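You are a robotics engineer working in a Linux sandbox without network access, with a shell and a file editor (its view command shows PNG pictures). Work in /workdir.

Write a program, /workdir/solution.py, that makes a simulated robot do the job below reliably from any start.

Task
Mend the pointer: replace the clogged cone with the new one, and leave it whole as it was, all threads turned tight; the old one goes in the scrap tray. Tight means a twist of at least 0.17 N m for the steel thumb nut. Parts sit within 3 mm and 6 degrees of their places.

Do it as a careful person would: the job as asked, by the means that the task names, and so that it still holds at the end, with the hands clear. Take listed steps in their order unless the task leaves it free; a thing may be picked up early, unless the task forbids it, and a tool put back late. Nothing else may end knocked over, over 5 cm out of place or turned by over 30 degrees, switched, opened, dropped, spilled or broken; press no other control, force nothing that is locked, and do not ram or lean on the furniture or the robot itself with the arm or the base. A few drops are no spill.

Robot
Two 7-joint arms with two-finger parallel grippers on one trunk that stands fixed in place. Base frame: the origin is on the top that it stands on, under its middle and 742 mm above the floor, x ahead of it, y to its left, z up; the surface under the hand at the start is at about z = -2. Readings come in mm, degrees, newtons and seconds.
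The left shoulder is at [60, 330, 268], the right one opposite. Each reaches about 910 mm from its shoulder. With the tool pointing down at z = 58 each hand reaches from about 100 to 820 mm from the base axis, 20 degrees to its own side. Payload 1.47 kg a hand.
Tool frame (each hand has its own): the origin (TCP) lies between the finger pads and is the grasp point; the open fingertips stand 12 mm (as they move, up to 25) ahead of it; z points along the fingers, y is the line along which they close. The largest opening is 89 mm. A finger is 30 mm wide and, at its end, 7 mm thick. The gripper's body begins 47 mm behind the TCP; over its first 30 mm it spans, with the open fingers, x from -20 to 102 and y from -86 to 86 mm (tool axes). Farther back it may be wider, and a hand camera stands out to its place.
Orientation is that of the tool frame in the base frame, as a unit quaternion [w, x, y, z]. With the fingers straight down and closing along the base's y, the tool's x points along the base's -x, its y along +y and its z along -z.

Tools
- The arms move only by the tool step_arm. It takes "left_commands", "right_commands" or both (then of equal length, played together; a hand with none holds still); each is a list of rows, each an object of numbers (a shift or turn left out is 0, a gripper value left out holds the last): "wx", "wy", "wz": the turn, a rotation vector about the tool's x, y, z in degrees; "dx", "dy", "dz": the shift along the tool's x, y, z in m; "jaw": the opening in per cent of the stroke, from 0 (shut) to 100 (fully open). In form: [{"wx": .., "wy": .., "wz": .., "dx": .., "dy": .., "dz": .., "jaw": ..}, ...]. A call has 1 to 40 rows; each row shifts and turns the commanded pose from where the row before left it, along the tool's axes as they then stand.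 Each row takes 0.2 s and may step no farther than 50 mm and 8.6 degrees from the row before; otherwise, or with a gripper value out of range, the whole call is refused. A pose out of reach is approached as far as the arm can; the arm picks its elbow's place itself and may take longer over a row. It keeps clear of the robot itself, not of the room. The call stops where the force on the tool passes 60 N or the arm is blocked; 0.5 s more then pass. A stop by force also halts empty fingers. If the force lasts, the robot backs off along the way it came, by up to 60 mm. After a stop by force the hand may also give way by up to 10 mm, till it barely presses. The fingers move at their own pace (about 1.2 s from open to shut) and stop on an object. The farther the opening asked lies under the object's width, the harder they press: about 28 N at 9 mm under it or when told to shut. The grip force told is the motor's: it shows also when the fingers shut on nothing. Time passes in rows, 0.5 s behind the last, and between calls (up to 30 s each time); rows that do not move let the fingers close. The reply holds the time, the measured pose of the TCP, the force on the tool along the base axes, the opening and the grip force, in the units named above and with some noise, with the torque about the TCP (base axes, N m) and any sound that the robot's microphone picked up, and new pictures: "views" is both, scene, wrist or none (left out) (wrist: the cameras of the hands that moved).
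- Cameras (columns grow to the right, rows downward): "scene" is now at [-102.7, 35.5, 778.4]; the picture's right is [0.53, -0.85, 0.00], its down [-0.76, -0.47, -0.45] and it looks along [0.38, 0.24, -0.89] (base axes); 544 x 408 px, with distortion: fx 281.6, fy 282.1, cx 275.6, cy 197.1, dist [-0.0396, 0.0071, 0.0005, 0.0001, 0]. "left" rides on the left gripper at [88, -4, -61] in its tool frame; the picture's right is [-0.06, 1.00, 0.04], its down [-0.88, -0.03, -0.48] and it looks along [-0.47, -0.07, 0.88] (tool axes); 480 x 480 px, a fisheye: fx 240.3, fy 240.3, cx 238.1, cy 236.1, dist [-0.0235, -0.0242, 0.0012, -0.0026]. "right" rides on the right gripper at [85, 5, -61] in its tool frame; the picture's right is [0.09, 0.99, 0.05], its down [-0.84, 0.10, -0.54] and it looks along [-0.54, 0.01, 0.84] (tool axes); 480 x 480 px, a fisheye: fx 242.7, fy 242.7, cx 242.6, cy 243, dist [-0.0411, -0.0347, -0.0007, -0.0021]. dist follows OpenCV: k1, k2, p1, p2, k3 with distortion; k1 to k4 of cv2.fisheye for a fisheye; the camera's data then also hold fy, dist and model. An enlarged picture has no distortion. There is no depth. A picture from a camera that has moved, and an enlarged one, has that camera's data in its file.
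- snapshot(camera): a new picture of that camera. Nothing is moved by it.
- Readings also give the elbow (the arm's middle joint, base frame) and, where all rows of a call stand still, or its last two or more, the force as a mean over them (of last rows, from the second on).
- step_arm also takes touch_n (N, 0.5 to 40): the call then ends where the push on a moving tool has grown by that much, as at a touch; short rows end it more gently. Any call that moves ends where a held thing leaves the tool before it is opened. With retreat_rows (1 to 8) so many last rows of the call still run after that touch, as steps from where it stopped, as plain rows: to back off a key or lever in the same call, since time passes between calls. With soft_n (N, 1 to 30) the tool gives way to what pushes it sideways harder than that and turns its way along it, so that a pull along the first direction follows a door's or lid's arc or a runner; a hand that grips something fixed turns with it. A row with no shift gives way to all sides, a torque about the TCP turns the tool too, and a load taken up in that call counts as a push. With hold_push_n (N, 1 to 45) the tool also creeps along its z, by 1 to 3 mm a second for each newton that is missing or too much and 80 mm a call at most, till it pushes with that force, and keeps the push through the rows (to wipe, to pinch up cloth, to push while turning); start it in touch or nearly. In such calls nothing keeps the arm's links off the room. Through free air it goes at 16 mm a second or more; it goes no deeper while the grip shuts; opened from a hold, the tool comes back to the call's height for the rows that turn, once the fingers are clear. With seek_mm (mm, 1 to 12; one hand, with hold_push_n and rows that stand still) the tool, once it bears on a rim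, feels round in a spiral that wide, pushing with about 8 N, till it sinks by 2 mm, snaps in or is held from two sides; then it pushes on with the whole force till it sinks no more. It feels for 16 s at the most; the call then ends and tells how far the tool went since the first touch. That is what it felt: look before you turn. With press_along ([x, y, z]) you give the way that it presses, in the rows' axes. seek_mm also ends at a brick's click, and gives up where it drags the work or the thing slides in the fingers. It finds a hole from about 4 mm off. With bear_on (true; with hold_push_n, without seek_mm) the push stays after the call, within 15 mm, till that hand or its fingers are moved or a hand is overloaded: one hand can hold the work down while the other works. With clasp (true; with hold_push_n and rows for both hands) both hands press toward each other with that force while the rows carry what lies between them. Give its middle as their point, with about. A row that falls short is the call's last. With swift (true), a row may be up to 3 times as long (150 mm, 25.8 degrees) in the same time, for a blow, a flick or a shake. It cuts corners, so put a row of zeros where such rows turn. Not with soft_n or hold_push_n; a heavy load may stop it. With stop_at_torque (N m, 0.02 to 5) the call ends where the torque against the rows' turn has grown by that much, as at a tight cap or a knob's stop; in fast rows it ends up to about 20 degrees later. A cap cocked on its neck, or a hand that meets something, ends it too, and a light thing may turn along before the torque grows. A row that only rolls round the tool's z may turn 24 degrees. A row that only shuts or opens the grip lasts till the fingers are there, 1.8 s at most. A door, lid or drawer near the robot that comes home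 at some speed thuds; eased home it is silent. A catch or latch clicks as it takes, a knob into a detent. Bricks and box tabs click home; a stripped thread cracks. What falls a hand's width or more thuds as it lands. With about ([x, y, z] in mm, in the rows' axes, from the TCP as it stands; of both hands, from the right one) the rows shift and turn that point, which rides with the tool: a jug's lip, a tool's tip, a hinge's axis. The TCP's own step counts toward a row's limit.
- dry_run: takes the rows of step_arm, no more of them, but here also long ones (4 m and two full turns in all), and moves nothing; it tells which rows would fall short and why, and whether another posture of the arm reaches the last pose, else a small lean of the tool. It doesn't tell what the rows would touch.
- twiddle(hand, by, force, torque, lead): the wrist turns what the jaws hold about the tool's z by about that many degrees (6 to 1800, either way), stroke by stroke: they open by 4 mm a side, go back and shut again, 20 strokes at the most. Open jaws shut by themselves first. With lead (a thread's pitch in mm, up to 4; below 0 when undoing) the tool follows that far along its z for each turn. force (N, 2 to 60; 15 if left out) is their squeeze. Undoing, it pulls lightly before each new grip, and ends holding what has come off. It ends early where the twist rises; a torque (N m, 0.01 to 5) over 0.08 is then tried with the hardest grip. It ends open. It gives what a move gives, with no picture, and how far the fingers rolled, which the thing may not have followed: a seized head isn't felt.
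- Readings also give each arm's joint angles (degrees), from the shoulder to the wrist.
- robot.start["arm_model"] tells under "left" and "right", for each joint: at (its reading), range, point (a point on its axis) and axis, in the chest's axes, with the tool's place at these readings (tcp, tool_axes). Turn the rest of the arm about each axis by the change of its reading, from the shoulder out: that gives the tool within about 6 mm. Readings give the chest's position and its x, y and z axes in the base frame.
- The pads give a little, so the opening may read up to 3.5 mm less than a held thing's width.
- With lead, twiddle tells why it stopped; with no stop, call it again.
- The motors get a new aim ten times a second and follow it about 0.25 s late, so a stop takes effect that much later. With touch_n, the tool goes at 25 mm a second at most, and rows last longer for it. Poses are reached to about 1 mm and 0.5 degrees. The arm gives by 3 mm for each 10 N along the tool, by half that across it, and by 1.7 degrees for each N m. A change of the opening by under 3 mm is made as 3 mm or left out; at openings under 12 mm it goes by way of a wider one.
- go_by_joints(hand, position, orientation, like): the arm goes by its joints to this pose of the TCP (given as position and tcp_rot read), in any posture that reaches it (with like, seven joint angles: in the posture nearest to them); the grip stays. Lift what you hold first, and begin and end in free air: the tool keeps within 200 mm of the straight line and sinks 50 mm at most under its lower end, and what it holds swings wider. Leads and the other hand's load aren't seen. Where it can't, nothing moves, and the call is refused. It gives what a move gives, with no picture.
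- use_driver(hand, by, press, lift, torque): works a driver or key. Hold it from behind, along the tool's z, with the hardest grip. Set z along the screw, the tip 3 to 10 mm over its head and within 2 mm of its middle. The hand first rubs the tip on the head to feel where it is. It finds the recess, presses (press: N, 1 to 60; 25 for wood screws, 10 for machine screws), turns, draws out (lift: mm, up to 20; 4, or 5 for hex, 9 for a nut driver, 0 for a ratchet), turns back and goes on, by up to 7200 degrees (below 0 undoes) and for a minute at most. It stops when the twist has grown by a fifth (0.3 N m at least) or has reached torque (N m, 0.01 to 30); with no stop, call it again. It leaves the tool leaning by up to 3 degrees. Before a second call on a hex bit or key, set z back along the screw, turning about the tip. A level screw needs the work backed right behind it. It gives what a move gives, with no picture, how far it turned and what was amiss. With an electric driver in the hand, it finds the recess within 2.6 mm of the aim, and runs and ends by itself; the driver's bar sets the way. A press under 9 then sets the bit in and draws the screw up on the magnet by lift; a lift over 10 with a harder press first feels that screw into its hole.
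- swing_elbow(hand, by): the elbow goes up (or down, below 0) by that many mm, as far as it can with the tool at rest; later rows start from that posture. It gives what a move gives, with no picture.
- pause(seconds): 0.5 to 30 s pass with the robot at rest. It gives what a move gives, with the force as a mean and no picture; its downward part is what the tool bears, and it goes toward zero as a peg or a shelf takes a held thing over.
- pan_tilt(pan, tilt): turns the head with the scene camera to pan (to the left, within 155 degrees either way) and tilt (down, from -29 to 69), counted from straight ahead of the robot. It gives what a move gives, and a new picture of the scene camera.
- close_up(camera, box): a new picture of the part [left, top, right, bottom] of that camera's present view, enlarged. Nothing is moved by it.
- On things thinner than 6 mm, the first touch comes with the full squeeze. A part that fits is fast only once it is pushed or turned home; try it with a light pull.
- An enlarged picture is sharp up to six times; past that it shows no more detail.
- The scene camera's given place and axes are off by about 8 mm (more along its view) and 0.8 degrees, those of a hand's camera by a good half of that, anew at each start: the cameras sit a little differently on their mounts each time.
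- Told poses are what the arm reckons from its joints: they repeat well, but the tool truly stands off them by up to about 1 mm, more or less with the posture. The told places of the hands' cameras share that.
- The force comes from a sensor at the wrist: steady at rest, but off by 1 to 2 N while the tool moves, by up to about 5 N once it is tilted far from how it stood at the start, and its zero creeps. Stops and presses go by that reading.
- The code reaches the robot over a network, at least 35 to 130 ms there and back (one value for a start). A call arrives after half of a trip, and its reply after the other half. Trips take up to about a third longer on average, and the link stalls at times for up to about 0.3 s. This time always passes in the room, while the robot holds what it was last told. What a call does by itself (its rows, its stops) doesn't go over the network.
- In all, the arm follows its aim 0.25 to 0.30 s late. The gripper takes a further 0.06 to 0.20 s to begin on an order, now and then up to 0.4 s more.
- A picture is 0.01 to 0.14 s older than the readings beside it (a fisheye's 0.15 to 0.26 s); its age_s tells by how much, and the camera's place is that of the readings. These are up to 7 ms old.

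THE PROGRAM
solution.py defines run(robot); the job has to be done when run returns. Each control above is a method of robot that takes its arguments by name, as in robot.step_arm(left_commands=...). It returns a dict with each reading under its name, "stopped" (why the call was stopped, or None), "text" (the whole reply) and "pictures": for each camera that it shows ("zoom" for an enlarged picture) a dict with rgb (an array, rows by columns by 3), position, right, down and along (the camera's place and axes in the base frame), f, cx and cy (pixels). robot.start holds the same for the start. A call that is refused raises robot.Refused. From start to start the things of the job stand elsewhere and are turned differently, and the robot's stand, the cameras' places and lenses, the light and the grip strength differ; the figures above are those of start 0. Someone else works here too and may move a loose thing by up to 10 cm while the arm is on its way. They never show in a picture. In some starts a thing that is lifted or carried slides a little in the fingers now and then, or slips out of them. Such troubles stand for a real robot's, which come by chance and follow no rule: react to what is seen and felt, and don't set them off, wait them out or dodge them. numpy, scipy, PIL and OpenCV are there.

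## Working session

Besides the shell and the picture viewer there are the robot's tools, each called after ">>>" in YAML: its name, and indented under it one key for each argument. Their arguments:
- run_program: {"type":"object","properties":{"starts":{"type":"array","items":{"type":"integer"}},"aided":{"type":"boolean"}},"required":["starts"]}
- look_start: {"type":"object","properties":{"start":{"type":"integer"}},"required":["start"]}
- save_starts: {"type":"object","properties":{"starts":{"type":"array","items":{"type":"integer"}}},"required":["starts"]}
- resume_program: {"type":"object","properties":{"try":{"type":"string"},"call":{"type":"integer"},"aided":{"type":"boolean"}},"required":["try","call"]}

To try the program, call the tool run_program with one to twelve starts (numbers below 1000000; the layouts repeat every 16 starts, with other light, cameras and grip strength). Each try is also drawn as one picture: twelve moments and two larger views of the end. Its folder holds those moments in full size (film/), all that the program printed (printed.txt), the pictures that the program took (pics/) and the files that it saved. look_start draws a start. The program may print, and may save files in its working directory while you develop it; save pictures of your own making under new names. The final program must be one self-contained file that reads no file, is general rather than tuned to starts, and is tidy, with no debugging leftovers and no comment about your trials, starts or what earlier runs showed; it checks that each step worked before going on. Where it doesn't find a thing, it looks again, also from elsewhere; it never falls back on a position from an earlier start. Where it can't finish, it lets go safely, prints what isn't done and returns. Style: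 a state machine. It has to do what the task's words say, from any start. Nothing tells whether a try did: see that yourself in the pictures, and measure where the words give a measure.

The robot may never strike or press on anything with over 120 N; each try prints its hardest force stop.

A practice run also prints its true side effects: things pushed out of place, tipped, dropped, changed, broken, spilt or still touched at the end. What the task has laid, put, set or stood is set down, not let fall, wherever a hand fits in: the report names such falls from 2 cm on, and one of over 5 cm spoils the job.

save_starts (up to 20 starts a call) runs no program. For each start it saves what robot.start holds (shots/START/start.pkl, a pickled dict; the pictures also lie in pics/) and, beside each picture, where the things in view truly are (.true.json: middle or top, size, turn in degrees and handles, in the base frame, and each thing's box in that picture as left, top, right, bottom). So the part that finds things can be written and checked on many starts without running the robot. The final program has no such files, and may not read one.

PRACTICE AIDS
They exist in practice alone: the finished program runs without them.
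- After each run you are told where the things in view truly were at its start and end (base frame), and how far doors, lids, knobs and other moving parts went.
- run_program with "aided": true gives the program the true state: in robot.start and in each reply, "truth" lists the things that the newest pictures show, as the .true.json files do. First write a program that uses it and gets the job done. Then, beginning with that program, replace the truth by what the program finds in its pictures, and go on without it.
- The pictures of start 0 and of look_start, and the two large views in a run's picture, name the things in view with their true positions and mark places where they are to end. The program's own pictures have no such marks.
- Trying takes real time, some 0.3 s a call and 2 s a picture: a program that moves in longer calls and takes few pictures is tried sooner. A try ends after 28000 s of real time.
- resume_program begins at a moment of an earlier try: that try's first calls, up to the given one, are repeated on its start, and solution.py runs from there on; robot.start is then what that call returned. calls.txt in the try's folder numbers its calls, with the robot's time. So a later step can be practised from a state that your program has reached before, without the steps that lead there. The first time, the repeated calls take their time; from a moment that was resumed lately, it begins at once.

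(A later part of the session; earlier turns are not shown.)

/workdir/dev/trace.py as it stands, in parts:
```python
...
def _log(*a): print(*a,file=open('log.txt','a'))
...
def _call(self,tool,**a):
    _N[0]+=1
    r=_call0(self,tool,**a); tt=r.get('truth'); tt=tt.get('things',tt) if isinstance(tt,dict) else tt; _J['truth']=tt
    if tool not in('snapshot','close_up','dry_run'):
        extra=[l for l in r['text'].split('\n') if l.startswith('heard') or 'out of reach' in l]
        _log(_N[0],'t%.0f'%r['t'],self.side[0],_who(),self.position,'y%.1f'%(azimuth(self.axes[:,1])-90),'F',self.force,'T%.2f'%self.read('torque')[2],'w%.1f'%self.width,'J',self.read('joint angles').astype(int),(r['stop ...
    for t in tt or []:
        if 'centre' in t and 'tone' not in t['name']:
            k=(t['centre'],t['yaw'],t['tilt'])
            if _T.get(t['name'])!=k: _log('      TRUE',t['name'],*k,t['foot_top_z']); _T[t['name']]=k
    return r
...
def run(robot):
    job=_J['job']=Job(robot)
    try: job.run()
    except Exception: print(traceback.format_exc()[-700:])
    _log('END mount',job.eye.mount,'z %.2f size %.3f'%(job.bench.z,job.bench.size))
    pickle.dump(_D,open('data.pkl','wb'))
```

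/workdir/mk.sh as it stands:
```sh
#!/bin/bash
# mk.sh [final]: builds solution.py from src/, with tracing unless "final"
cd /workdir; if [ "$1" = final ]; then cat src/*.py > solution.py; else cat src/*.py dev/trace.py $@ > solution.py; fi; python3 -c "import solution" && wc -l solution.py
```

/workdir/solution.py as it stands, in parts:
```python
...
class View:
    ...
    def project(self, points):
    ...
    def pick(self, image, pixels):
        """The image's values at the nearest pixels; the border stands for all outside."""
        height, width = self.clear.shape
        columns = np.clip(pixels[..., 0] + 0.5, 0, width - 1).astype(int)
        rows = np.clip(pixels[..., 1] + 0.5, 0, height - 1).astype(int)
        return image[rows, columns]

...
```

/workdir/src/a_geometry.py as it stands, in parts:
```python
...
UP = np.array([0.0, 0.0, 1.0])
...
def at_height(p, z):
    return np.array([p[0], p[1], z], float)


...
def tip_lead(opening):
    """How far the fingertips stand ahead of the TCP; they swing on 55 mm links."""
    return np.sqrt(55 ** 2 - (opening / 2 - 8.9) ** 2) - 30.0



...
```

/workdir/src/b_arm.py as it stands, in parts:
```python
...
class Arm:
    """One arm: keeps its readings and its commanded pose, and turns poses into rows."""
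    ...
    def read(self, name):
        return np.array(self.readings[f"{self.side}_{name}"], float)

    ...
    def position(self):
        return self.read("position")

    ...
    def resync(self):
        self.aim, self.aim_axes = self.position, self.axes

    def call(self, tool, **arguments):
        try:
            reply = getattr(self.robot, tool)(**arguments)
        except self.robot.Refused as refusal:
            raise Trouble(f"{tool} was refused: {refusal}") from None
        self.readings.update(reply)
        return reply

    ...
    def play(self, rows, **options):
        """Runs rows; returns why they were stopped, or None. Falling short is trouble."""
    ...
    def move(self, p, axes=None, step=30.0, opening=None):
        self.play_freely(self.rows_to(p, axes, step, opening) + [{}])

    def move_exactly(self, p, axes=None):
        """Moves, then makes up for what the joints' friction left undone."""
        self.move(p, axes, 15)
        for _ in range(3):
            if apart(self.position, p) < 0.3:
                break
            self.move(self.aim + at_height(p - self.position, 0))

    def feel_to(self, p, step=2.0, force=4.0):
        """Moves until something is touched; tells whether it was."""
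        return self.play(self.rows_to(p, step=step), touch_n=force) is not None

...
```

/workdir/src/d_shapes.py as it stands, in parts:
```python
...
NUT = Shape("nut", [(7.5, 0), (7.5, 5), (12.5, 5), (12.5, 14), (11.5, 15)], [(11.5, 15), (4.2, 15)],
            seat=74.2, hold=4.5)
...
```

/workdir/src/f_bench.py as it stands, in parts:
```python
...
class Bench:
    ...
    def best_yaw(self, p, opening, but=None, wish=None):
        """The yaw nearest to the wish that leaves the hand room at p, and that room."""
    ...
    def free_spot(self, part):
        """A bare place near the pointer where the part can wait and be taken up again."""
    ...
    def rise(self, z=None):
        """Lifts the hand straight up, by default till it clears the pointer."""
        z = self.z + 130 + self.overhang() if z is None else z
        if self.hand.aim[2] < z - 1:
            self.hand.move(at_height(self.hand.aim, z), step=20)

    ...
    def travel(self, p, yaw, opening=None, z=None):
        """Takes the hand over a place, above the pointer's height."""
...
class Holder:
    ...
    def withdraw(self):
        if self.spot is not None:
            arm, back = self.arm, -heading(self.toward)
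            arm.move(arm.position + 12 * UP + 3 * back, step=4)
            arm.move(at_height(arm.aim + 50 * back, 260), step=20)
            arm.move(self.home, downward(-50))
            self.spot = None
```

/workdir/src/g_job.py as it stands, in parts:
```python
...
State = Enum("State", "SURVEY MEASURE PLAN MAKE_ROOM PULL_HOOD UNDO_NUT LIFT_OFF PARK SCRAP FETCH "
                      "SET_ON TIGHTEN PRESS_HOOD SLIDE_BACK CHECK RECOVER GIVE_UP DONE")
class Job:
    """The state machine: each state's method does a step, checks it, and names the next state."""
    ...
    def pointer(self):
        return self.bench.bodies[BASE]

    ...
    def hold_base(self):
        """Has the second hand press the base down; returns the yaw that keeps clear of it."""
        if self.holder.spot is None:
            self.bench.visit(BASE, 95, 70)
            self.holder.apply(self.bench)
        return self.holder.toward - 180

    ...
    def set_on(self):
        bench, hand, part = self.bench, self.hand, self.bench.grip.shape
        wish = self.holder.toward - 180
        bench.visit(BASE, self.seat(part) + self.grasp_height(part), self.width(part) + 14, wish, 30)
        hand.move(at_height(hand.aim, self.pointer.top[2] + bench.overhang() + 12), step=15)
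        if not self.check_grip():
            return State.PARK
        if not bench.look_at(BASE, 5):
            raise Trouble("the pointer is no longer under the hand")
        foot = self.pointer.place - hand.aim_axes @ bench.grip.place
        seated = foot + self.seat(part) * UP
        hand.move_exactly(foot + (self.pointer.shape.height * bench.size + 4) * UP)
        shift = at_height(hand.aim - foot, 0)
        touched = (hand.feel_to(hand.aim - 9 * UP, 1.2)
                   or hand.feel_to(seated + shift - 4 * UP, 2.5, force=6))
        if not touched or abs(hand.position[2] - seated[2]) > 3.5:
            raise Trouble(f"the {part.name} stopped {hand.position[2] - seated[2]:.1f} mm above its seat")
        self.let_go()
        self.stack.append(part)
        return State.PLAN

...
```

```bash
cd /workdir && cat >> src/e_table.py <<'E'

    def blueness(self, patches):
        """For each patch of points, the least blueness that a view shows there."""
        return np.min([np.median(view.pick(view.blueness * view.clear, view.project(patches)), axis=-1)
                       for view in self.views], axis=0)
E
sed -i 's/print(traceback.format_exc()\[-700:\])/_log(traceback.format_exc()); print("CRASH",traceback.format_exc()[-100:])/' dev/trace.py; ./mk.sh; python3 -m pyflakes solution.py 2>&1 | head; tail -16 runs/019_start0/log.txt | cut -c1-200
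```

```text
1323 solution.py
python3.13: No module named pyflakes
13 t23 l measure/travel/sweep [284.6 285.1 289.9] y-101.4 F [ 0.  -0.1  0.1] T0.00 w88.8 J [ 49 -22 -27 126 169 -74 -74] 
14 t24 l measure/travel/sweep [285.1 285.1 229.8] y-101.4 F [ 0.  -0.1  0.1] T-0.01 w88.8 J [ 49 -20 -29 134 169 -63 -75] 
15 t25 l measure/sweep [285.2 285.1 230.1] y-101.4 F [ 0.  -0.1  0. ] T-0.01 w88.8 J [ 49 -20 -29 134 169 -63 -75] 
17 t27 l measure/sweep [278.9 303.9 190.1] y-71.4 F [-0.1  0.  -0.1] T0.00 w88.8 J [ 40 -18 -26 140 170 -56 -51] 
19 t29 l measure/sweep [285.  284.9 144.7] y-71.6 F [ 0.3 -0.2 -0.1] T0.00 w88.8 J [ 42 -11 -27 142 173 -47 -51] 
21 t31 l measure/sweep [258.5 231.2 160.2] y-116.2 F [0.  0.  0.1] T-0.01 w88.8 J [ 55 -14 -24 142 172 -50 -79] 
23 t33 l measure/sweep [285.3 285.6 144.2] y-116.1 F [ 0.2 -0.2  0.2] T-0.02 w88.8 J [ 51 -12 -35 142 170 -48 -92] 
25 t35 l measure/sweep [285.  285.3 144. ] y-161.4 F [ 0.2 -0.1  0. ] T0.00 w88.8 J [  62  -14  -43  143  166  -48 -132] 
27 t37 l measure/sweep [285.  285.5 189.6] y-161.4 F [-0.1 -0.1  0. ] T-0.02 w88.8 J [  61  -20  -39  139  165  -57 -129] 
    28 fit measure pointer [285.65 277.65  -4.02] d [-1.35 -5.35 -4.02] size 0.996 tilt 0.0 sup 0.94 agree 0.88
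29 t39 l measure/touch_hood/visit/travel/sweep [285.6 277.7 150.4] y-113.1 F [-0.1 -0.2  0. ] T0.00 w21.6 J [ 50 -12 -32 141 171 -49 -88] 
    30 fit look_at pointer [285.73 277.72  -4.02] d [0.08 0.08 0.  ] size 0.996 tilt 0.0 sup 0.98 agree 0.93
31 t41 l measure/touch_hood/move [285.4 277.8 151.8] y-75.0 F [-0.1 -0.1 -0.2] T-0.01 w21.6 J [ 43 -11 -26 141 173 -49 -53] 
32 t42 l measure/touch_hood/feel_to [285.6 277.5 131.6] y-75.0 F [-0.1 -0.3  0. ] T0.00 w21.6 J [ 43  -9 -27 143 174 -45 -54] 
33 t45 l measure/touch_hood/feel_to [286.  277.9 120.8] y-75.0 F [ 0.1 -0.1  0.7] T-0.01 w21.6 J [ 43  -7 -28 143 174 -43 -55] stopped in row 12 (left hand): touch was asked; the commanded pose now li
END mount [-2.8  -0.31 -3.24 -0.48 -0.29 -0.21] z -0.79 size 0.996
```

>>> run_program:
  starts: [0,2]
  aided: true

```text
start 0: the program ran to its end; ended at 79 s after 57 calls; force stops 0; side effects: lp base is still touched; picture: runs/020_start0/film.png
truly, at the start (base frame, mm): new cone middle [395.0, 312.0, 13.0], turned -89.0 degrees; pointer hood middle [286.0, 278.0, 64.0], turned -79.0 degrees; scrap tray top [244.0, 101.0, 2.0], turned -144.0 degrees; leaflet middle [533.0, 368.0, 122.0], turned -96.0 degrees; tone block middle [346.0, -69.0, 8.0], turned -69.0 degrees; tone block middle [387.0, -159.0, 8.0], turned 0.0 degrees; scrap tray middle [244.0, 101.0, 11.0], turned -144.0 degrees; tone block middle [202.0, -23.0, 8.0], turned -79.0 degrees; tone block middle [368.0, -241.0, 8.0], turned 175.0 degrees; pointer base middle [286.0, 278.0, 41.0], turned -79.0 degrees; tone scale frame middle [218.0, -230.0, 5.0], turned -96.0 degrees
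truly, at the end (base frame, mm): new cone middle [395.0, 312.0, 13.0], turned -89.0 degrees; pointer hood middle [286.0, 278.0, 64.0], turned -80.0 degrees; scrap tray top [244.0, 101.0, 2.0], turned -144.0 degrees; pointer base middle [286.0, 278.0, 41.0], turned -80.0 degrees; scrap tray middle [244.0, 101.0, 11.0], turned -144.0 degrees; tone block middle [202.0, -23.0, 8.0], turned -79.0 degrees; leaflet middle [533.0, 368.0, 122.0], turned -96.0 degrees; tone block middle [346.0, -69.0, 8.0], turned -69.0 degrees; tone block middle [387.0, -159.0, 8.0], turned 0.0 degrees
PULL_HOOD: the holding hand got no firm purchase on the base
Not done.

start 2: the program ran to its end; ended at 356 s after 192 calls; force stops 0; side effects: none; picture: runs/020_start2/film.png
truly, at the start (base frame, mm): new cone middle [439.0, 402.0, 7.0], turned 175.0 degrees; pointer hood middle [367.0, 259.0, 59.0], turned -117.0 degrees; scrap tray top [406.0, 104.0, -5.0], turned -117.0 degrees; tone block middle [417.0, -28.0, 2.0], turned -99.0 degrees; scrap tray middle [406.0, 104.0, 4.0], turned -117.0 degrees; leaflet middle [642.0, 166.0, 122.0], turned -107.0 degrees; tone block middle [294.0, -17.0, 2.0], turned -58.0 degrees; tone block middle [457.0, -148.0, 2.0], turned -50.0 degrees; pointer base middle [367.0, 259.0, 36.0], turned -117.0 degrees; tone block middle [337.0, -286.0, 2.0], turned 149.0 degrees; tone scale frame middle [252.0, -238.0, -1.0], turned -103.0 degrees
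truly, at the end (base frame, mm): new cone middle [367.0, 259.0, 36.0], turned 147.0 degrees; clamp collar middle [367.0, 259.0, 59.0], turned -117.0 degrees; steel thumb nut middle [320.0, 370.0, -1.0], turned -166.0 degrees; pointer hood middle [480.0, 220.0, 37.0], turned -115.0 degrees; clogged cone middle [410.0, 105.0, 10.0], turned -148.0 degrees; scrap tray top [406.0, 104.0, -5.0], turned -117.0 degrees; pointer base middle [367.0, 259.0, 36.0], turned -117.0 degrees; scrap tray middle [406.0, 104.0, 4.0], turned -117.0 degrees; tone block middle [294.0, -17.0, 2.0], turned -58.0 degrees; tone block middle [417.0, -28.0, 2.0], turned -99.0 degrees; leaflet middle [642.0, 166.0, 122.0], turned -107.0 degrees; tone block middle [457.0, -148.0, 2.0], turned -50.0 degrees
FETCH: the holding hand got no firm purchase on the base
Not done.
```

```bash
cd /workdir && sed -i "s/(r\['stopped'\] or '')\[:130\].replace('the force on the tool changed by as much as','touch')/'TOUCH' if 'changed by as much' in (r['stopped'] or '') else (r['stopped'] or '')[:150]/" dev/trace.py; tail -24 runs/020_start0/log.txt | cut -c1-170 | sed 's/stopped in.*/STOP/'; tail -n +40 runs/020_start2/log.txt | grep -v "travel/\|rise/" | sed 's/stopped in.*/STOP/; s/ J \[[^]]*\]//' | cut -c1-170
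```

```text
37 t58 r pull_hood/hold_base/apply [241.8 227.7  74.3] y-40.5 F [ 0.9 -0.2  1.5] T0.10 w0.0 J [-58 -38 134 132   7 -17 -55] 
38 t61 r pull_hood/hold_base/apply/feel_to [247.1 235.6  43.5] y-40.5 F [1.3 0.1 1.6] T0.10 w0.0 J [-63 -43 139 129   5 -20 -52] 
39 t62 r pull_hood/hold_base/apply/move [252.1 241.   43.1] y-40.5 F [ 1.4 -0.3  1.5] T0.14 w0.0 J [-64 -43 139 128   5 -20 -52] 
40 t63 r pull_hood/hold_base/apply/move [250.9 239.2  43.3] y-40.5 F [ 1.4 -0.1  1.1] T0.11 w0.0 J [-64 -43 139 128   5 -20 -52] 
41 t65 r pull_hood/hold_base/apply/feel_to [250.6 238.9  39.3] y-40.5 F [ 0.9 -0.6  1.7] T0.12 w0.0 J [-64 -44 139 128   5 -20 -52] STOP
42 t66 r pull_hood/hold_base/apply/press [250.7 238.9  39.3] y-40.7 F [ 0.3 -2.3  4.9] T0.12 w0.0 J [-64 -44 139 128   5 -20 -52] 
43 t67 r pull_hood/hold_base/apply/press [250.6 238.9  39.3] y-40.7 F [-0.4 -4.   8.4] T0.14 w0.0 J [-64 -44 139 128   5 -21 -52] 
44 t68 r pull_hood/hold_base/apply/press [250.6 238.9  39.2] y-40.8 F [-1.2 -5.9 11.9] T0.15 w0.0 J [-64 -44 139 128   5 -21 -51] 
45 t69 r pull_hood/hold_base/apply/press [250.6 238.7  39.2] y-40.7 F [-0.7 -4.5 14. ] T0.15 w0.0 J [-64 -44 139 128   5 -21 -51] 
46 t70 r pull_hood/hold_base/apply/press [250.6 238.7  39.1] y-41.0 F [-1.6 -6.1 17.4] T0.14 w0.0 J [-64 -44 139 128   5 -22 -51] 
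47 t71 r pull_hood/hold_base/apply/press [250.5 238.6  39. ] y-41.1 F [-1.3 -4.8 19.9] T0.17 w0.0 J [-64 -45 139 128   5 -22 -51] 
48 t72 r pull_hood/hold_base/apply/press [250.5 238.5  38.9] y-41.2 F [-0.7 -4.8 22.5] T0.17 w0.0 J [-64 -45 139 128   6 -22 -51] 
49 t72 r pull_hood/hold_base/apply/press [250.4 238.5  38.9] y-41.2 F [-1.2 -5.8 24.2] T0.17 w0.0 J [-64 -45 139 128   6 -23 -51] 
50 t73 r pull_hood/hold_base/apply/press [250.1 238.1  38.6] y-41.5 F [-1.2 -4.7 26.5] T0.14 w0.0 J [-63 -45 139 129   6 -23 -51] 
51 t74 r pull_hood/hold_base/apply/press [250.1 238.   38.6] y-41.6 F [-1.8 -6.1 30.4] T0.15 w0.0 J [-63 -45 139 129   6 -23 -51] 
      TRUE pointer hood [286.0, 278.0, 64.0] -80.0 0 [19.0, 109.0]
      TRUE pointer base [286.0, 278.0, 41.0] -80.0 0 [-2.0, 85.0]
52 t75 r pull_hood/hold_base/apply/press [249.7 237.4  37.7] y-41.6 F [-1.5 -5.3 30.4] T0.17 w0.0 J [-63 -45 139 129   6 -24 -50] 
53 t76 r pull_hood/hold_base/apply/press [249.3 236.6  36.8] y-41.6 F [-1.8 -5.5 30.4] T0.14 w0.0 J [-63 -46 139 129   6 -24 -50] 
54 t77 r pull_hood/hold_base/apply/press [248.6 235.9  36. ] y-41.7 F [-1.7 -4.9 30. ] T0.16 w0.0 J [-63 -46 139 129   6 -24 -50] 
55 t77 r pull_hood/hold_base/apply/press [248.4 235.1  35.2] y-41.7 F [-2.4 -6.4 31.9] T0.14 w0.0 J [-63 -46 139 129   6 -24 -50] 
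56 t78 r pull_hood/hold_base/apply/press [247.5 234.   34.1] y-41.7 F [-2.1 -5.8 30.6] T0.13 w0.0 J [-63 -46 139 129   6 -24 -50] 
57 t79 r pull_hood/hold_base/apply/press [247.3 233.6  33.5] y-41.8 F [-1.6 -5.3 30.7] T0.12 w0.0 J [-63 -46 139 129   6 -25 -50] 
END mount [-2.77 -0.46 -2.99 -0.52 -0.35 -0.29] z -0.67 size 0.995
41 t60 r pull_hood/hold_base/apply/press [342.5 214.9  33.7] y-27.4 F [-0.4 -3.1  8.7] T0.12 w0.0 
42 t60 r pull_hood/hold_base/apply/press [342.5 214.9  33.6] y-27.5 F [-0.2 -3.7 11.3] T0.14 w0.0 
43 t61 r pull_hood/hold_base/apply/press [342.5 214.8  33.6] y-27.5 F [-1.  -3.7 13.6] T0.10 w0.0 
44 t62 r pull_hood/hold_base/apply/press [342.4 214.7  33.5] y-27.6 F [-0.4 -4.3 16.1] T0.14 w0.0 
45 t63 r pull_hood/hold_base/apply/press [342.4 214.7  33.5] y-27.6 F [-1.3 -5.7 19.3] T0.12 w0.0 
46 t64 r pull_hood/hold_base/apply/press [342.4 214.6  33.4] y-27.5 F [-0.8 -4.4 21.2] T0.14 w0.0 
47 t65 r pull_hood/hold_base/apply/press [342.3 214.6  33.3] y-27.5 F [-1.9 -6.  24.6] T0.15 w0.0 
48 t66 r pull_hood/hold_base/apply/press [342.3 214.5  33.3] y-27.6 F [-1.4 -4.7 26.4] T0.10 w0.0 
49 t66 r pull_hood/hold_base/apply/press [342.4 214.5  33.2] y-27.6 F [-2.  -4.5 29.2] T0.09 w0.0 
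50 t67 r pull_hood/hold_base/apply/press [342.3 214.5  33.1] y-27.6 F [-1.  -4.  30.6] T0.12 w0.0 
51 t68 r pull_hood/hold_base/apply/press [342.3 214.5  33.1] y-27.6 F [-1.6 -4.7 32.3] T0.09 w0.0 
52 t69 r pull_hood/hold_base/apply/press [342.3 214.4  33.1] y-27.5 F [-0.8 -2.8 32.4] T0.05 w0.0 
    54 fit look_at pointer [366.42 258.68  -7.55] d [-0.03 -0.03  0.  ] size 1.023 tilt 0.0 sup 0.97 agree 0.94
55 t71 l pull_hood/straddle/move [366.7 258.5 137. ] y-117.2 F [-0.6  0.3  0.1] T0.00 w72.8 
    56 fit look_at pointer [366.38 258.75  -7.55] d [-0.04  0.07  0.  ] size 1.023 tilt 0.0 sup 0.92 agree 0.93
57 t72 l pull_hood/straddle/move [366.1 258.9 127. ] y-117.2 F [0.1 0.3 0.3] T-0.01 w72.8 
58 t75 l pull_hood/straddle/feel_to [366.3 258.6  84.7] y-117.2 F [-0.4  0.2  0.2] T0.00 w72.8 
59 t76 l pull_hood/clasp/set_jaws [366.2 258.6  85.1] y-117.2 F [-0.9  0.3  0.7] T-0.01 w55.2 
    60 fit clasp hood [366.4  258.86  13.93] d [0.21 0.01 0.  ] size 1.021 tilt 0.0 sup 0.95 agree 0.71
61 t78 l pull_hood/press [366.2 258.6  85.1] y-117.2 F [ 1.   0.  -3.3] T0.00 w55.2 
62 t78 l pull_hood/press [366.4 258.4  88.2] y-117.2 F [-0.3  0.4 -0.8] T0.00 w55.2  heard: pop
      TRUE pointer hood [367.0, 259.0, 62.0] -117.0 0 [16.0, 109.0]
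63 t79 l pull_hood/press [366.8 258.7  90.4] y-117.2 F [ 0.2  0.4 -0.3] T0.00 w55.2 
      TRUE pointer hood [367.0, 259.0, 64.0] -117.0 0 [18.0, 111.0]
64 t81 l pull_hood/move [366.2 258.8  99. ] y-117.2 F [ 0.   0.1 -0.4] T0.00 w55.2 
      TRUE pointer hood [367.0, 260.0, 73.0] -117.0 0 [27.0, 119.0]
      TRUE pointer hood [366.0, 259.0, 168.0] -117.0 0 [121.0, 214.0]
      TRUE pointer hood [480.0, 220.0, 167.0] -115.0 0 [121.0, 213.0]
      TRUE clamp collar [367.0, 259.0, 59.0] -117.0 0 [52.0, 67.0]
      TRUE steel thumb nut [367.0, 259.0, 75.0] -117.0 0 [67.0, 83.0]
      TRUE clogged cone [367.0, 259.0, 36.0] -117.0 0 [20.0, 52.0]
    67 fit check_grip hood [480.12 219.51 121.47] d [-0.03 -0.06 -0.36] size 1.021 tilt 0.5 sup 0.85 agree 0.71
68 t86 l park/set_down/move [480.1 219.4 193.1] y-114.7 F [-0.3  0.  -0.1] T-0.01 w55.2 
69 t91 l park/set_down/feel_to [479.9 219.3  70.4] y-114.7 F [ 0.1  0.2 -0.2] T-0.01 w55.2 
      TRUE pointer hood [480.0, 220.0, 45.0] -115.0 0 [-2.0, 91.0]
70 t94 l park/set_down/feel_to [479.9 219.7  63.4] y-114.7 F [-0.1  0.4  0.6] T0.01 w55.2 STOP
      TRUE pointer hood [480.0, 220.0, 37.0] -115.0 0 [-9.0, 84.0]
71 t95 l park/set_down/let_go/set_jaws [479.9 219.7  63.4] y-114.7 F [0.  0.3 0.2] T0.01 w69.2 
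    73 fit look_at hood [479.87 219.95  -7.55] d [-0.15 -0.76  0.  ] size 1.023 tilt 0.0 sup 0.81 agree 0.94
    75 fit look_at pointer [366.73 259.05  -7.55] d [0.35 0.3  0.  ] size 1.023 tilt 0.0 sup 0.77 agree 0.77
76 t100 l undo_nut/straddle/move [366.5 259.2 128. ] y-116.9 F [0.  0.  0.5] T0.00 w43.2 
    77 fit look_at pointer [366.68 259.01  -7.55] d [-0.06 -0.04  0.  ] size 1.023 tilt 0.0 sup 0.77 agree 0.79
78 t102 l undo_nut/straddle/move [366.4 258.5 118.6] y-116.9 F [-0.2  0.4  0. ] T0.00 w43.2 
79 t103 l undo_nut/straddle/feel_to [366.8 258.6  96.9] y-116.9 F [-0.1  0.3 -0.1] T0.00 w43.2 
80 t114 l undo_nut [366.6 258.9  98.5] y-72.2 F [-0.1  0.4  0.4] T-0.03 w25.2 
      TRUE steel thumb nut [367.0, 259.0, 76.0] 146.0 0 [68.0, 83.0]
81 t123 l undo_nut [366.6 259.2 100.1] y-72.2 F [-0.7  0.2  1. ] T0.02 w24.8 
      TRUE steel thumb nut [367.0, 259.0, 76.0] 33.0 0 [68.0, 84.0]
82 t134 l undo_nut [366.4 259.  100.9] y-72.4 F [-0.3  0.5  0.3] T0.01 w25.2 
      TRUE steel thumb nut [367.0, 259.0, 77.0] -62.0 0 [69.0, 85.0]
83 t145 l undo_nut [366.8 259.  102. ] y-72.5 F [-0.2  0.5  0.3] T0.01 w25.2 
      TRUE steel thumb nut [367.0, 259.0, 78.0] -154.0 0 [70.0, 86.0]
84 t155 l undo_nut [366.9 259.  103. ] y-72.5 F [-0.4  0.4  0.1] T0.03 w25.2 
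      TRUE steel thumb nut [367.0, 259.0, 79.0] 97.0 0 [71.0, 87.0]
85 t166 l undo_nut [366.7 259.1 105.1] y-72.5 F [-0.2 -0.1 -0.1] T0.01 w24.8 
      TRUE steel thumb nut [367.0, 259.0, 80.0] 3.0 0 [72.0, 88.0]
86 t176 l undo_nut [366.6 259.3 105.5] y-72.5 F [-0.5  0.1  0. ] T0.01 w25.2 
      TRUE steel thumb nut [367.0, 259.0, 81.0] -94.0 0 [73.0, 89.0]
87 t178 l undo_nut/feel_to [366.6 259.4 105.5] y-72.6 F [ 0.1 -0.1 -0.2] T0.01 w25.2 STOP
88 t190 l undo_nut [366.8 258.8 105.4] y-72.3 F [-0.6 -0.4 -0.1] T0.02 w25.6 
      TRUE steel thumb nut [367.0, 259.0, 81.0] 167.0 0 [73.0, 89.0]
89 t191 l undo_nut/feel_to [366.3 258.9 109. ] y-72.4 F [ 0.  0. -1.] T0.01 w25.6 
      TRUE steel thumb nut [366.0, 259.0, 85.0] 167.0 0 [77.0, 93.0]
90 t194 l undo_nut [366.4 258.8 106.1] y-117.3 F [-0.1  0.5  0. ] T0.00 w24.8 
      TRUE steel thumb nut [367.0, 259.0, 81.0] 167.0 0 [73.0, 89.0]
91 t196 l undo_nut/clasp/set_jaws [366.5 258.8 106.1] y-117.3 F [-0.1  0.4  0.1] T0.00 w24.8 
    92 fit clasp nut [366.88 259.82  76.21] d [0.25 0.79 0.  ] size 1.009 tilt 0.0 sup 0.95 agree 0.79
93 t197 l undo_nut/move [367.  258.7 117.8] y-117.3 F [-0.4 -0.3 -0.5] T-0.01 w24.8 
      TRUE steel thumb nut [367.0, 259.0, 93.0] 167.0 0 [85.0, 101.0]
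      TRUE steel thumb nut [367.0, 259.0, 128.0] 167.0 0 [120.0, 136.0]
      TRUE steel thumb nut [319.0, 370.0, 128.0] -166.0 0 [120.0, 136.0]
      TRUE prism head [-59.0, 533.0, 8.0] 110.0 0 [-9.0, 26.0]
    96 fit check_grip nut [319.09 369.88 121.86] d [-0.01 -0.91 -0.84] size 1.009 tilt 1.0 sup 1.00 agree 0.79
97 t202 l park/set_down/move [319.3 369.5 152.5] y-90.9 F [ 0.3 -0.3 -0.8] T0.01 w24.8 
98 t207 l park/set_down/feel_to [320.1 370.   30.6] y-90.9 F [-0.1 -0.2  0. ] T0.01 w24.8 
      TRUE steel thumb nut [320.0, 370.0, 6.0] -166.0 0 [-2.0, 14.0]
99 t210 l park/set_down/feel_to [319.9 370.2  23.5] y-90.9 F [-0.9 -0.2  0.5] T0.02 w24.8 STOP
      TRUE steel thumb nut [320.0, 370.0, -1.0] -166.0 0 [-9.0, 7.0]
100 t211 l park/set_down/let_go/set_jaws [319.9 370.2  23.5] y-90.9 F [-0.6 -0.1  0. ] T0.01 w39.2 
    102 fit look_at nut [320.03 369.71  -7.55] d [0.15 0.43 0.  ] size 1.023 tilt 0.0 sup 0.91 agree 0.91
    104 fit look_at pointer [366.46 259.1   -7.55] d [-0.21  0.09  0.  ] size 1.023 tilt 0.0 sup 0.70 agree 0.76
105 t217 l lift_off/straddle/move [365.6 258.1 126.2] y-117.0 F [ 0.1 -0.3 -0.1] T0.02 w42.0 
    106 fit look_at pointer [366.54 258.95  -7.55] d [ 0.07 -0.14  0.  ] size 1.023 tilt 0.0 sup 0.69 agree 0.77
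107 t218 l lift_off/straddle/move [366.3 258.4 116.2] y-117.0 F [-0.2  0.1  0.2] T0.00 w42.0 
108 t220 l lift_off/straddle/feel_to [366.2 258.2  82. ] y-117.0 F [-0.2 -0.4  0.1] T0.01 w42.0 
109 t222 l lift_off/clasp/set_jaws [366.3 258.2  82. ] y-117.0 F [-0.1 -0.3  0.2] T0.01 w22.4 
    110 fit clasp collar [366.55 259.55  52.99] d [-0.01  0.61  0.  ] size 1.019 tilt 0.0 sup 0.82 agree 0.77
111 t224 l lift_off/feel_to [366.8 258.2 116.5] y-117.0 F [ 0.  -0.3 -0.1] T0.01 w22.4 
      TRUE clamp collar [367.0, 259.0, 94.0] -117.0 0 [86.0, 101.0]
      TRUE clamp collar [367.0, 259.0, 129.0] -117.0 0 [122.0, 137.0]
      TRUE clamp collar [480.0, 340.0, 129.0] -99.0 0 [122.0, 137.0]
      TRUE clamp collar [480.0, 339.0, 129.0] -99.0 0 [122.0, 137.0]
    114 fit check_grip collar [480.09 339.09 122.29] d [-0.13 -0.82 -0.5 ] size 1.019 tilt 1.3 sup 0.97 agree 0.77
115 t229 l park/set_down/move [480.4 337.7 151.4] y-99.0 F [0.  0.1 0.3] T0.00 w22.4 
      TRUE clamp collar [481.0, 339.0, 129.0] -99.0 0 [121.0, 136.0]
116 t234 l park/set_down/feel_to [479.8 338.   28.9] y-99.0 F [-0.1 -0.3  0.2] T0.01 w22.4 
      TRUE clamp collar [480.0, 339.0, 6.0] -99.0 0 [-1.0, 14.0]
117 t237 l park/set_down/feel_to [479.7 338.1  21.1] y-99.0 F [-0.5 -0.2  0.6] T0.00 w22.4 STOP
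      TRUE clamp collar [480.0, 339.0, -2.0] -99.0 0 [-9.0, 6.0]
118 t238 l park/set_down/let_go/set_jaws [479.7 338.1  21.1] y-99.0 F [-0.2 -0.3  0.1] T0.01 w36.8 
    120 fit look_at collar [479.84 339.03  -7.55] d [0.34 0.34 0.  ] size 1.023 tilt 0.0 sup 0.94 agree 0.93
    122 fit look_at pointer [365.85 258.84  -7.55] d [ 0.31 -0.11  0.  ] size 1.023 tilt 0.0 sup 0.77 agree 0.82
123 t244 l lift_off/straddle/move [366.1 258.  127. ] y-116.9 F [-0.3  0.  -0.2] T0.00 w55.6 
    124 fit look_at pointer [366.45 258.73  -7.55] d [-0.4  -0.12  0.  ] size 1.023 tilt 0.0 sup 0.78 agree 0.81
125 t245 l lift_off/straddle/move [366.8 258.3 116.7] y-116.9 F [-0.5 -0.1  0.2] T0.01 w55.6 
126 t249 l lift_off/straddle/feel_to [367.2 258.3  50.5] y-116.9 F [-0.7  0.   0.1] T0.01 w55.6 
127 t251 l lift_off/clasp/set_jaws [367.3 258.4  50.6] y-116.9 F [-1.2  0.3  0.4] T0.01 w37.2 
    128 fit clasp clogged cone [367.12 258.63  22.11] d [-0.07  0.28  0.  ] size 1.019 tilt 0.0 sup 0.88 agree 0.81
129 t254 l lift_off/feel_to [367.5 258.5 115.4] y-116.9 F [-0.4  0.2 -0.8] T0.01 w37.2 
      TRUE clogged cone [368.0, 259.0, 101.0] -117.0 0 [85.0, 117.0]
      TRUE clogged cone [367.0, 259.0, 137.0] -117.0 0 [121.0, 153.0]
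      TRUE clogged cone [406.0, 105.0, 137.0] -148.0 0 [121.0, 153.0]
135 t270 l scrap/visit/move [384.3  92.1 151.8] y-147.8 F [ 0.1 -0.1 -0.7] T0.01 w37.2 
      TRUE clogged cone [385.0, 92.0, 137.0] -148.0 0 [121.0, 153.0]
    137 fit check_grip clogged cone [384.34  92.3  122.73] d [ 0.06  0.03 -0.58] size 1.019 tilt 0.2 sup 0.69 agree 0.80
138 t271 l scrap/set_down/move [408.8 104.8 151. ] y-147.8 F [ 0.1 -0.3 -0.5] T-0.01 w37.2 
      TRUE clogged cone [409.0, 105.0, 137.0] -148.0 0 [121.0, 153.0]
139 t276 l scrap/set_down/feel_to [408.8 104.9  31.3] y-147.8 F [-0.2  0.3 -0.5] T0.02 w37.2 
      TRUE clogged cone [409.0, 105.0, 17.0] -148.0 0 [1.0, 33.0]
140 t279 l scrap/set_down/feel_to [409.7 104.5  24.9] y-147.8 F [-0.4  0.3  0.6] T0.01 w37.2 STOP
      TRUE clogged cone [410.0, 105.0, 10.0] -148.0 0 [-5.0, 26.0]
141 t280 l scrap/set_down/let_go/set_jaws [409.7 104.5  24.8] y-147.8 F [-0.4  0.2  0.3] T0.01 w51.6 
    144 fit look_at new cone [438.2  401.21  -7.55] d [0.2  0.21 0.  ] size 1.023 tilt 0.0 sup 0.97 agree 0.98
145 t288 l fetch/straddle/move [438.  401.9  69. ] y-89.8 F [-0.2 -0.1  0. ] T0.01 w55.6 
    146 fit look_at new cone [438.27 401.53  -7.55] d [0.07 0.32 0.  ] size 1.023 tilt 0.0 sup 0.96 agree 0.98
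147 t289 l fetch/straddle/move [438.7 401.9  59. ] y-89.8 F [-0.4  0.3  0.1] T0.02 w55.6 
148 t291 l fetch/straddle/feel_to [438.3 401.8  21.4] y-89.8 F [-0.1  0.2  0.1] T0.00 w55.6 
149 t293 l fetch/clasp/set_jaws [438.3 401.8  21.5] y-89.8 F [0.1 0.2 0.4] T0.00 w37.2 
      TRUE new cone [438.0, 402.0, 7.0] 175.0 0 [-9.0, 22.0]
    150 fit clasp new cone [438.22 401.47  -7.55] d [-0.08 -0.06  0.  ] size 1.017 tilt 0.0 sup 0.99 agree 0.98
      TRUE new cone [438.0, 401.0, 138.0] 175.0 0 [122.0, 154.0]
      TRUE new cone [366.0, 259.0, 137.0] 147.0 0 [121.0, 153.0]
153 t298 l set_on/visit/move [352.7 232.4 151.6] y-117.3 F [-0.2  0.6 -0.6] T0.00 w37.2 
      TRUE new cone [353.0, 232.0, 137.0] 147.0 0 [121.0, 153.0]
    154 fit look_at pointer [366.35 259.11  -7.55] d [-0.1   0.38  0.  ] size 1.023 tilt 0.0 sup 0.58 agree 0.76
155 t300 l set_on/move [352.4 232.5 122.8] y-117.3 F [-0.1  0.1 -0.6] T0.00 w37.2 
      TRUE new cone [352.0, 232.0, 108.0] 147.0 0 [92.0, 124.0]
    156 fit check_grip new cone [352.08 232.13  93.82] d [-0.08 -0.16  0.07] size 1.017 tilt 0.1 sup 1.00 agree 0.76
    157 fit look_at pointer [366.42 258.94  -7.55] d [ 0.07 -0.17  0.  ] size 1.023 tilt 0.0 sup 0.58 agree 0.73
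158 t302 l set_on/move_exactly/move [366.8 259.7 115.2] y-117.3 F [-0.1  0.  -0.7] T0.00 w37.2 
      TRUE new cone [367.0, 259.0, 100.0] 147.0 0 [85.0, 116.0]
159 t303 l set_on/move_exactly/move [366.7 259.6 115.2] y-117.3 F [-0.1  0.  -0.7] T0.00 w37.2 
160 t304 l set_on/move_exactly/move [366.7 259.6 115.2] y-117.3 F [ 0.   0.  -0.8] T0.00 w37.2 
161 t305 l set_on/move_exactly/move [366.9 258.3 114.7] y-117.3 F [ 0.1  0.  -0.7] T0.00 w37.2 
      TRUE new cone [367.0, 258.0, 100.0] 147.0 0 [84.0, 116.0]
162 t307 l set_on/feel_to [366.5 258.6 105.7] y-117.3 F [-0.3  0.1 -0.6] T0.00 w37.2 
      TRUE new cone [367.0, 259.0, 91.0] 147.0 0 [75.0, 107.0]
163 t313 l set_on/feel_to [367.  258.7  50.7] y-117.3 F [-0.1  0.   0.5] T0.01 w37.2 STOP
      TRUE new cone [367.0, 259.0, 36.0] 147.0 0 [21.0, 52.0]
164 t314 l set_on/let_go/set_jaws [367.  258.7  50.7] y-117.3 F [-0.1  0.   0.3] T0.01 w51.2 
    167 fit look_at collar [479.64 338.88  -7.55] d [-0.2  -0.15  0.  ] size 1.023 tilt 0.0 sup 0.91 agree 0.92
168 t320 l fetch/straddle/move [479.3 339.4  54.2] y-98.8 F [-0.6  0.4  0.5] T0.00 w41.2 
    169 fit look_at collar [479.83 339.19  -7.55] d [0.19 0.31 0.  ] size 1.023 tilt 0.0 sup 0.95 agree 0.91
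170 t322 l fetch/straddle/move [479.3 339.5  43.9] y-98.8 F [-0.5  0.1  0.5] T0.00 w41.2 
171 t323 l fetch/straddle/feel_to [479.5 340.2  22.7] y-98.8 F [-0.8  0.5  0.2] T0.01 w41.2 
172 t325 l fetch/clasp/set_jaws [479.9 339.7  22.8] y-98.8 F [-0.4  0.2  0.4] T0.00 w22.4 
    173 fit clasp collar [479.64 339.68  -7.55] d [-0.43  0.53  0.  ] size 1.019 tilt 0.0 sup 0.85 agree 0.91
      TRUE clamp collar [479.0, 339.0, 131.0] -99.0 0 [123.0, 138.0]
      TRUE clamp collar [366.0, 258.0, 129.0] -117.0 1 [122.0, 137.0]
176 t330 l set_on/visit/move [352.3 231.6 153.4] y-116.9 F [-0.3  0.1  0. ] T0.00 w22.4 
      TRUE clamp collar [352.0, 231.0, 129.0] -117.0 1 [122.0, 137.0]
    177 fit look_at pointer [366.75 258.46  -7.55] d [ 0.32 -0.48  0.  ] size 1.023 tilt 0.0 sup 0.66 agree 0.70
178 t332 l set_on/move [352.2 232.2 124.2] y-116.8 F [-0.5  0.3  0.1] T-0.01 w22.4 
      TRUE clamp collar [352.0, 232.0, 100.0] -117.0 1 [92.0, 107.0]
    179 fit check_grip collar [351.17 231.56  93.03] d [-0.46 -0.91 -0.83] size 1.019 tilt 1.2 sup 0.94 agree 0.70
    180 fit look_at pointer [366.45 258.33  -7.55] d [-0.29 -0.13  0.  ] size 1.023 tilt 0.0 sup 0.65 agree 0.74
181 t333 l set_on/move_exactly/move [367.6 259.1 117.5] y-116.8 F [-0.4  0.3 -0.1] T0.01 w22.4 
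      TRUE clamp collar [367.0, 259.0, 93.0] -117.0 1 [86.0, 101.0]
182 t336 l set_on/feel_to [367.4 258.9 108.9] y-116.8 F [-0.4  0.3  0.2] T0.00 w22.4 
      TRUE clamp collar [367.0, 259.0, 85.0] -117.0 1 [77.0, 92.0]
183 t339 l set_on/feel_to [367.4 259.   83.8] y-116.8 F [-0.5  0.7  0.6] T0.01 w22.4 STOP
      TRUE clamp collar [367.0, 259.0, 60.0] -117.0 0 [52.0, 67.0]
184 t340 l set_on/let_go/set_jaws [367.4 259.   83.7] y-116.8 F [-0.4  0.3  0.2] T0.01 w36.8 
      TRUE clamp collar [367.0, 259.0, 59.0] -117.0 0 [52.0, 67.0]
    187 fit look_at pointer [366.93 258.83  -7.55] d [0.47 0.5  0.  ] size 1.023 tilt 0.0 sup 0.64 agree 0.77
188 t349 r fetch/hold_base/apply [340.9 205.9  93.7] y-27.8 F [1.4 0.  1.5] T0.14 w0.0 
189 t351 r fetch/hold_base/apply/feel_to [347.  215.7  62.6] y-27.8 F [ 1.6 -0.1  1.3] T0.16 w0.0 
190 t352 r fetch/hold_base/apply/move [349.9 222.5  62.5] y-27.8 F [1.3 0.1 1.6] T0.12 w0.0 
191 t354 r fetch/hold_base/apply/move [349.5 221.5  62.6] y-27.8 F [1.4 0.3 1.6] T0.12 w0.0 
192 t356 r fetch/hold_base/apply/feel_to [349.2 221.3  54.4] y-27.8 F [1.7 0.  1.4] T0.17 w0.0 
END mount [-4.38 -5.7  -2.07  0.15  0.17 -0.07] z -7.55 size 1.023
```

```bash
cd /workdir && python3 - <<'E'
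s=open('src/b_arm.py').read()
a=s.index('    def move_exactly'); b=s.index('    def feel_to')
s=s[:a]+s[b:]
open('src/b_arm.py','w').write(s)
s=open('src/g_job.py').read()
s=s.replace('''        hand.move_exactly(foot + (self.pointer.shape.height * bench.size + 4) * UP)
        shift = at_height(hand.aim - foot, 0)
''','''        hand.move(foot + (self.pointer.shape.height * bench.size + 4) * UP, step=15)
''').replace("seated + shift - 4","seated - 4")
open('src/g_job.py','w').write(s)
E
cat > /tmp/x.py <<'E'
def _press(self,force,tare,until=None):
    way=self.aim_axes.T@(-UP*np.cos(.3)-at_height(self.aim_axes[:,2],0)*2**.5*np.sin(.3))
    self.play([{}]*15,hold_push_n=force,press_along=way.tolist(),bear_on=True); _log(self.readings['text'][-300:]); return True
def _pull(self):
    b,h,R=self.bench,self.hand,self.holder.arm
    def tap(tag):
        s=b.free_spot(NUT); b.travel(s,b.best_yaw(s+30*UP,22)[0],22); h.move(s+40*UP); h.feel_to(s+15*UP,1.2,3); _log('X',tag,'table',h.position[2]-tip_lead(h.width),b.z,h.readings['stopped'],R.position,R.force); b.rise(); h.call('pause',seconds=10); _log('X later',R.position,R.force)
    R.resync(); self.hold_base(); tap('plain')
    R.resync(); self.holder.withdraw(); _log('X home',R.position-R.aim)
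    Arm.press=_press; self.hold_base(); tap('bear')
    R.resync(); self.holder.withdraw(); _log('X home',R.position-R.aim)
    self.hold_base(); h.call('pause',seconds=5); _log('X no stop',R.position,R.force)
    R.resync(); self.holder.withdraw(); _log('X home',R.position-R.aim)
    return State.DONE
Job.pull_hood=_pull
E
./mk.sh /tmp/x.py
```

```text
1329 solution.py
```

>>> run_program:
  starts: [0]
  aided: true

```text
start 0: the program ran to its end; ended at 161 s after 81 calls; force stops 0; side effects: lp base is still touched; picture: runs/021_start0/film.png
truly, at the start (base frame, mm): new cone middle [395.0, 312.0, 13.0], turned -89.0 degrees; pointer hood middle [286.0, 278.0, 64.0], turned -79.0 degrees; scrap tray top [244.0, 101.0, 2.0], turned -144.0 degrees; leaflet middle [533.0, 368.0, 122.0], turned -96.0 degrees; tone block middle [346.0, -69.0, 8.0], turned -69.0 degrees; tone block middle [387.0, -159.0, 8.0], turned 0.0 degrees; scrap tray middle [244.0, 101.0, 11.0], turned -144.0 degrees; tone block middle [202.0, -23.0, 8.0], turned -79.0 degrees; tone block middle [368.0, -241.0, 8.0], turned 175.0 degrees; pointer base middle [286.0, 278.0, 41.0], turned -79.0 degrees; tone scale frame middle [218.0, -230.0, 5.0], turned -96.0 degrees
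truly, at the end (base frame, mm): new cone middle [395.0, 312.0, 13.0], turned -89.0 degrees; pointer hood middle [286.0, 278.0, 64.0], turned -80.0 degrees; scrap tray top [244.0, 101.0, 2.0], turned -144.0 degrees; pointer base middle [286.0, 278.0, 41.0], turned -80.0 degrees; scrap tray middle [244.0, 101.0, 11.0], turned -144.0 degrees; tone block middle [202.0, -23.0, 8.0], turned -79.0 degrees; leaflet middle [533.0, 368.0, 122.0], turned -96.0 degrees; tone block middle [346.0, -69.0, 8.0], turned -69.0 degrees; tone block middle [387.0, -159.0, 8.0], turned 0.0 degrees
PULL_HOOD: the holding hand met something above the base
Not done.
```

```bash
cd /workdir && grep -v "apply/press\|travel/" runs/021_start0/log.txt | grep " r \|^X\|base \[\|push" | sed 's/ J \[[^]]*\]//; s/hold_base.//' | cut -c1-330 | tail -n +4
```

```text
37 t57 r apply [244.1 228.1  74.7] y-40.4 F [ 1.4 -0.4  1.7] T0.15 w0.0 
38 t59 r apply/feel_to [251.1 235.8  42.4] y-40.2 F [ 1.5 -0.5  1.8] T0.17 w0.0 
39 t61 r apply/move [255.7 240.8  42.8] y-40.4 F [ 1.2 -0.5  1.7] T0.13 w0.0 
40 t62 r apply/move [254.  239.7  42.9] y-40.4 F [ 1.3 -0.4  1.5] T0.13 w0.0 
41 t64 r apply/feel_to [254.  239.6  39.9] y-40.4 F [1.3 0.3 1.7] T0.12 w0.0 TOUCH
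X plain table -1.7598944686031963 -0.9861515190234469 stopped in row 15 (left hand): the force on the tool changed by as much as was asked; the commanded pose now lies on the row's line, as far along as the tool got [253.2 238.7  39.2] [ 0.  -1.9  2.7]
X later [253.6 239.5  39.4] [1.5 0.2 2.2]
59 t96 r withdraw/move [252.  237.2  51.1] y-40.8 F [ 1.4 -0.3  1.6] T0.15 w0.0 
60 t99 r withdraw/move [219.1 199.2 259.7] y-41.0 F [ 1.4 -0.5  1.4] T0.15 w0.0 
61 t103 r withdraw/move [ 356.1 -277.7  339.3] y-50.2 F [0.2 0.2 0. ] T0.00 w0.0 
X home [ 0.46  0.11 -0.7 ]
64 t111 r apply [243.5 228.4  73.5] y-40.3 F [ 1.  -0.4  1.4] T0.12 w0.0 
65 t113 r apply/feel_to [250.7 235.8  42.2] y-40.3 F [ 1.7 -0.4  1.4] T0.17 w0.0 
66 t115 r apply/move [255. 241.  42.] y-40.3 F [ 0.9 -0.5  1.5] T0.11 w0.0 
67 t116 r apply/move [254.1 240.6  42.1] y-40.3 F [ 1.2 -0.5  1.5] T0.14 w0.0 
68 t118 r apply/feel_to [254.1 240.4  39.9] y-40.3 F [ 0.9 -0.4  2.2] T0.12 w0.0 TOUCH
69 t121 r apply [253.7 239.8  39.3] y-40.7 F [ 1.7 -4.3 33.9] T0.11 w0.0 
      TRUE pointer base [286.0, 278.0, 41.0] -80.0 0 [-2.0, 85.0]
X bear table -1.967172021125478 -0.9861515190234469 stopped in row 15 (left hand): the force on the tool changed by as much as was asked; the commanded pose now lies on the row's line, as far along as the tool got [253.6 239.9  39.3] [ 1.8 -4.1 33.9]
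X later [253.6 240.1  39.3] [ 1.9 -3.8 33.7]
75 t143 r withdraw/move [248.1 233.3  33.8] y-40.4 F [ 0.1 -2.3  8.8] T0.16 w0.0 
76 t146 r withdraw/move [220.9 201.2 240. ] y-40.3 F [1.5 0.  1.4] T0.13 w0.0 
77 t150 r withdraw/move [ 361.6 -272.6  333.8] y-49.6 F [ 0.1  0.4 -0.5] T0.00 w0.0 
X home [ 5.96  5.21 -6.2 ]
80 t158 r apply [240.6 223.9  53.1] y-39.6 F [ 1.4 -0.4  1.7] T0.15 w0.0 
81 t161 r apply/feel_to [244.9 228.6  28.2] y-39.6 F [ 0.9 -1.   2.1] T0.12 w0.0 TOUCH
```

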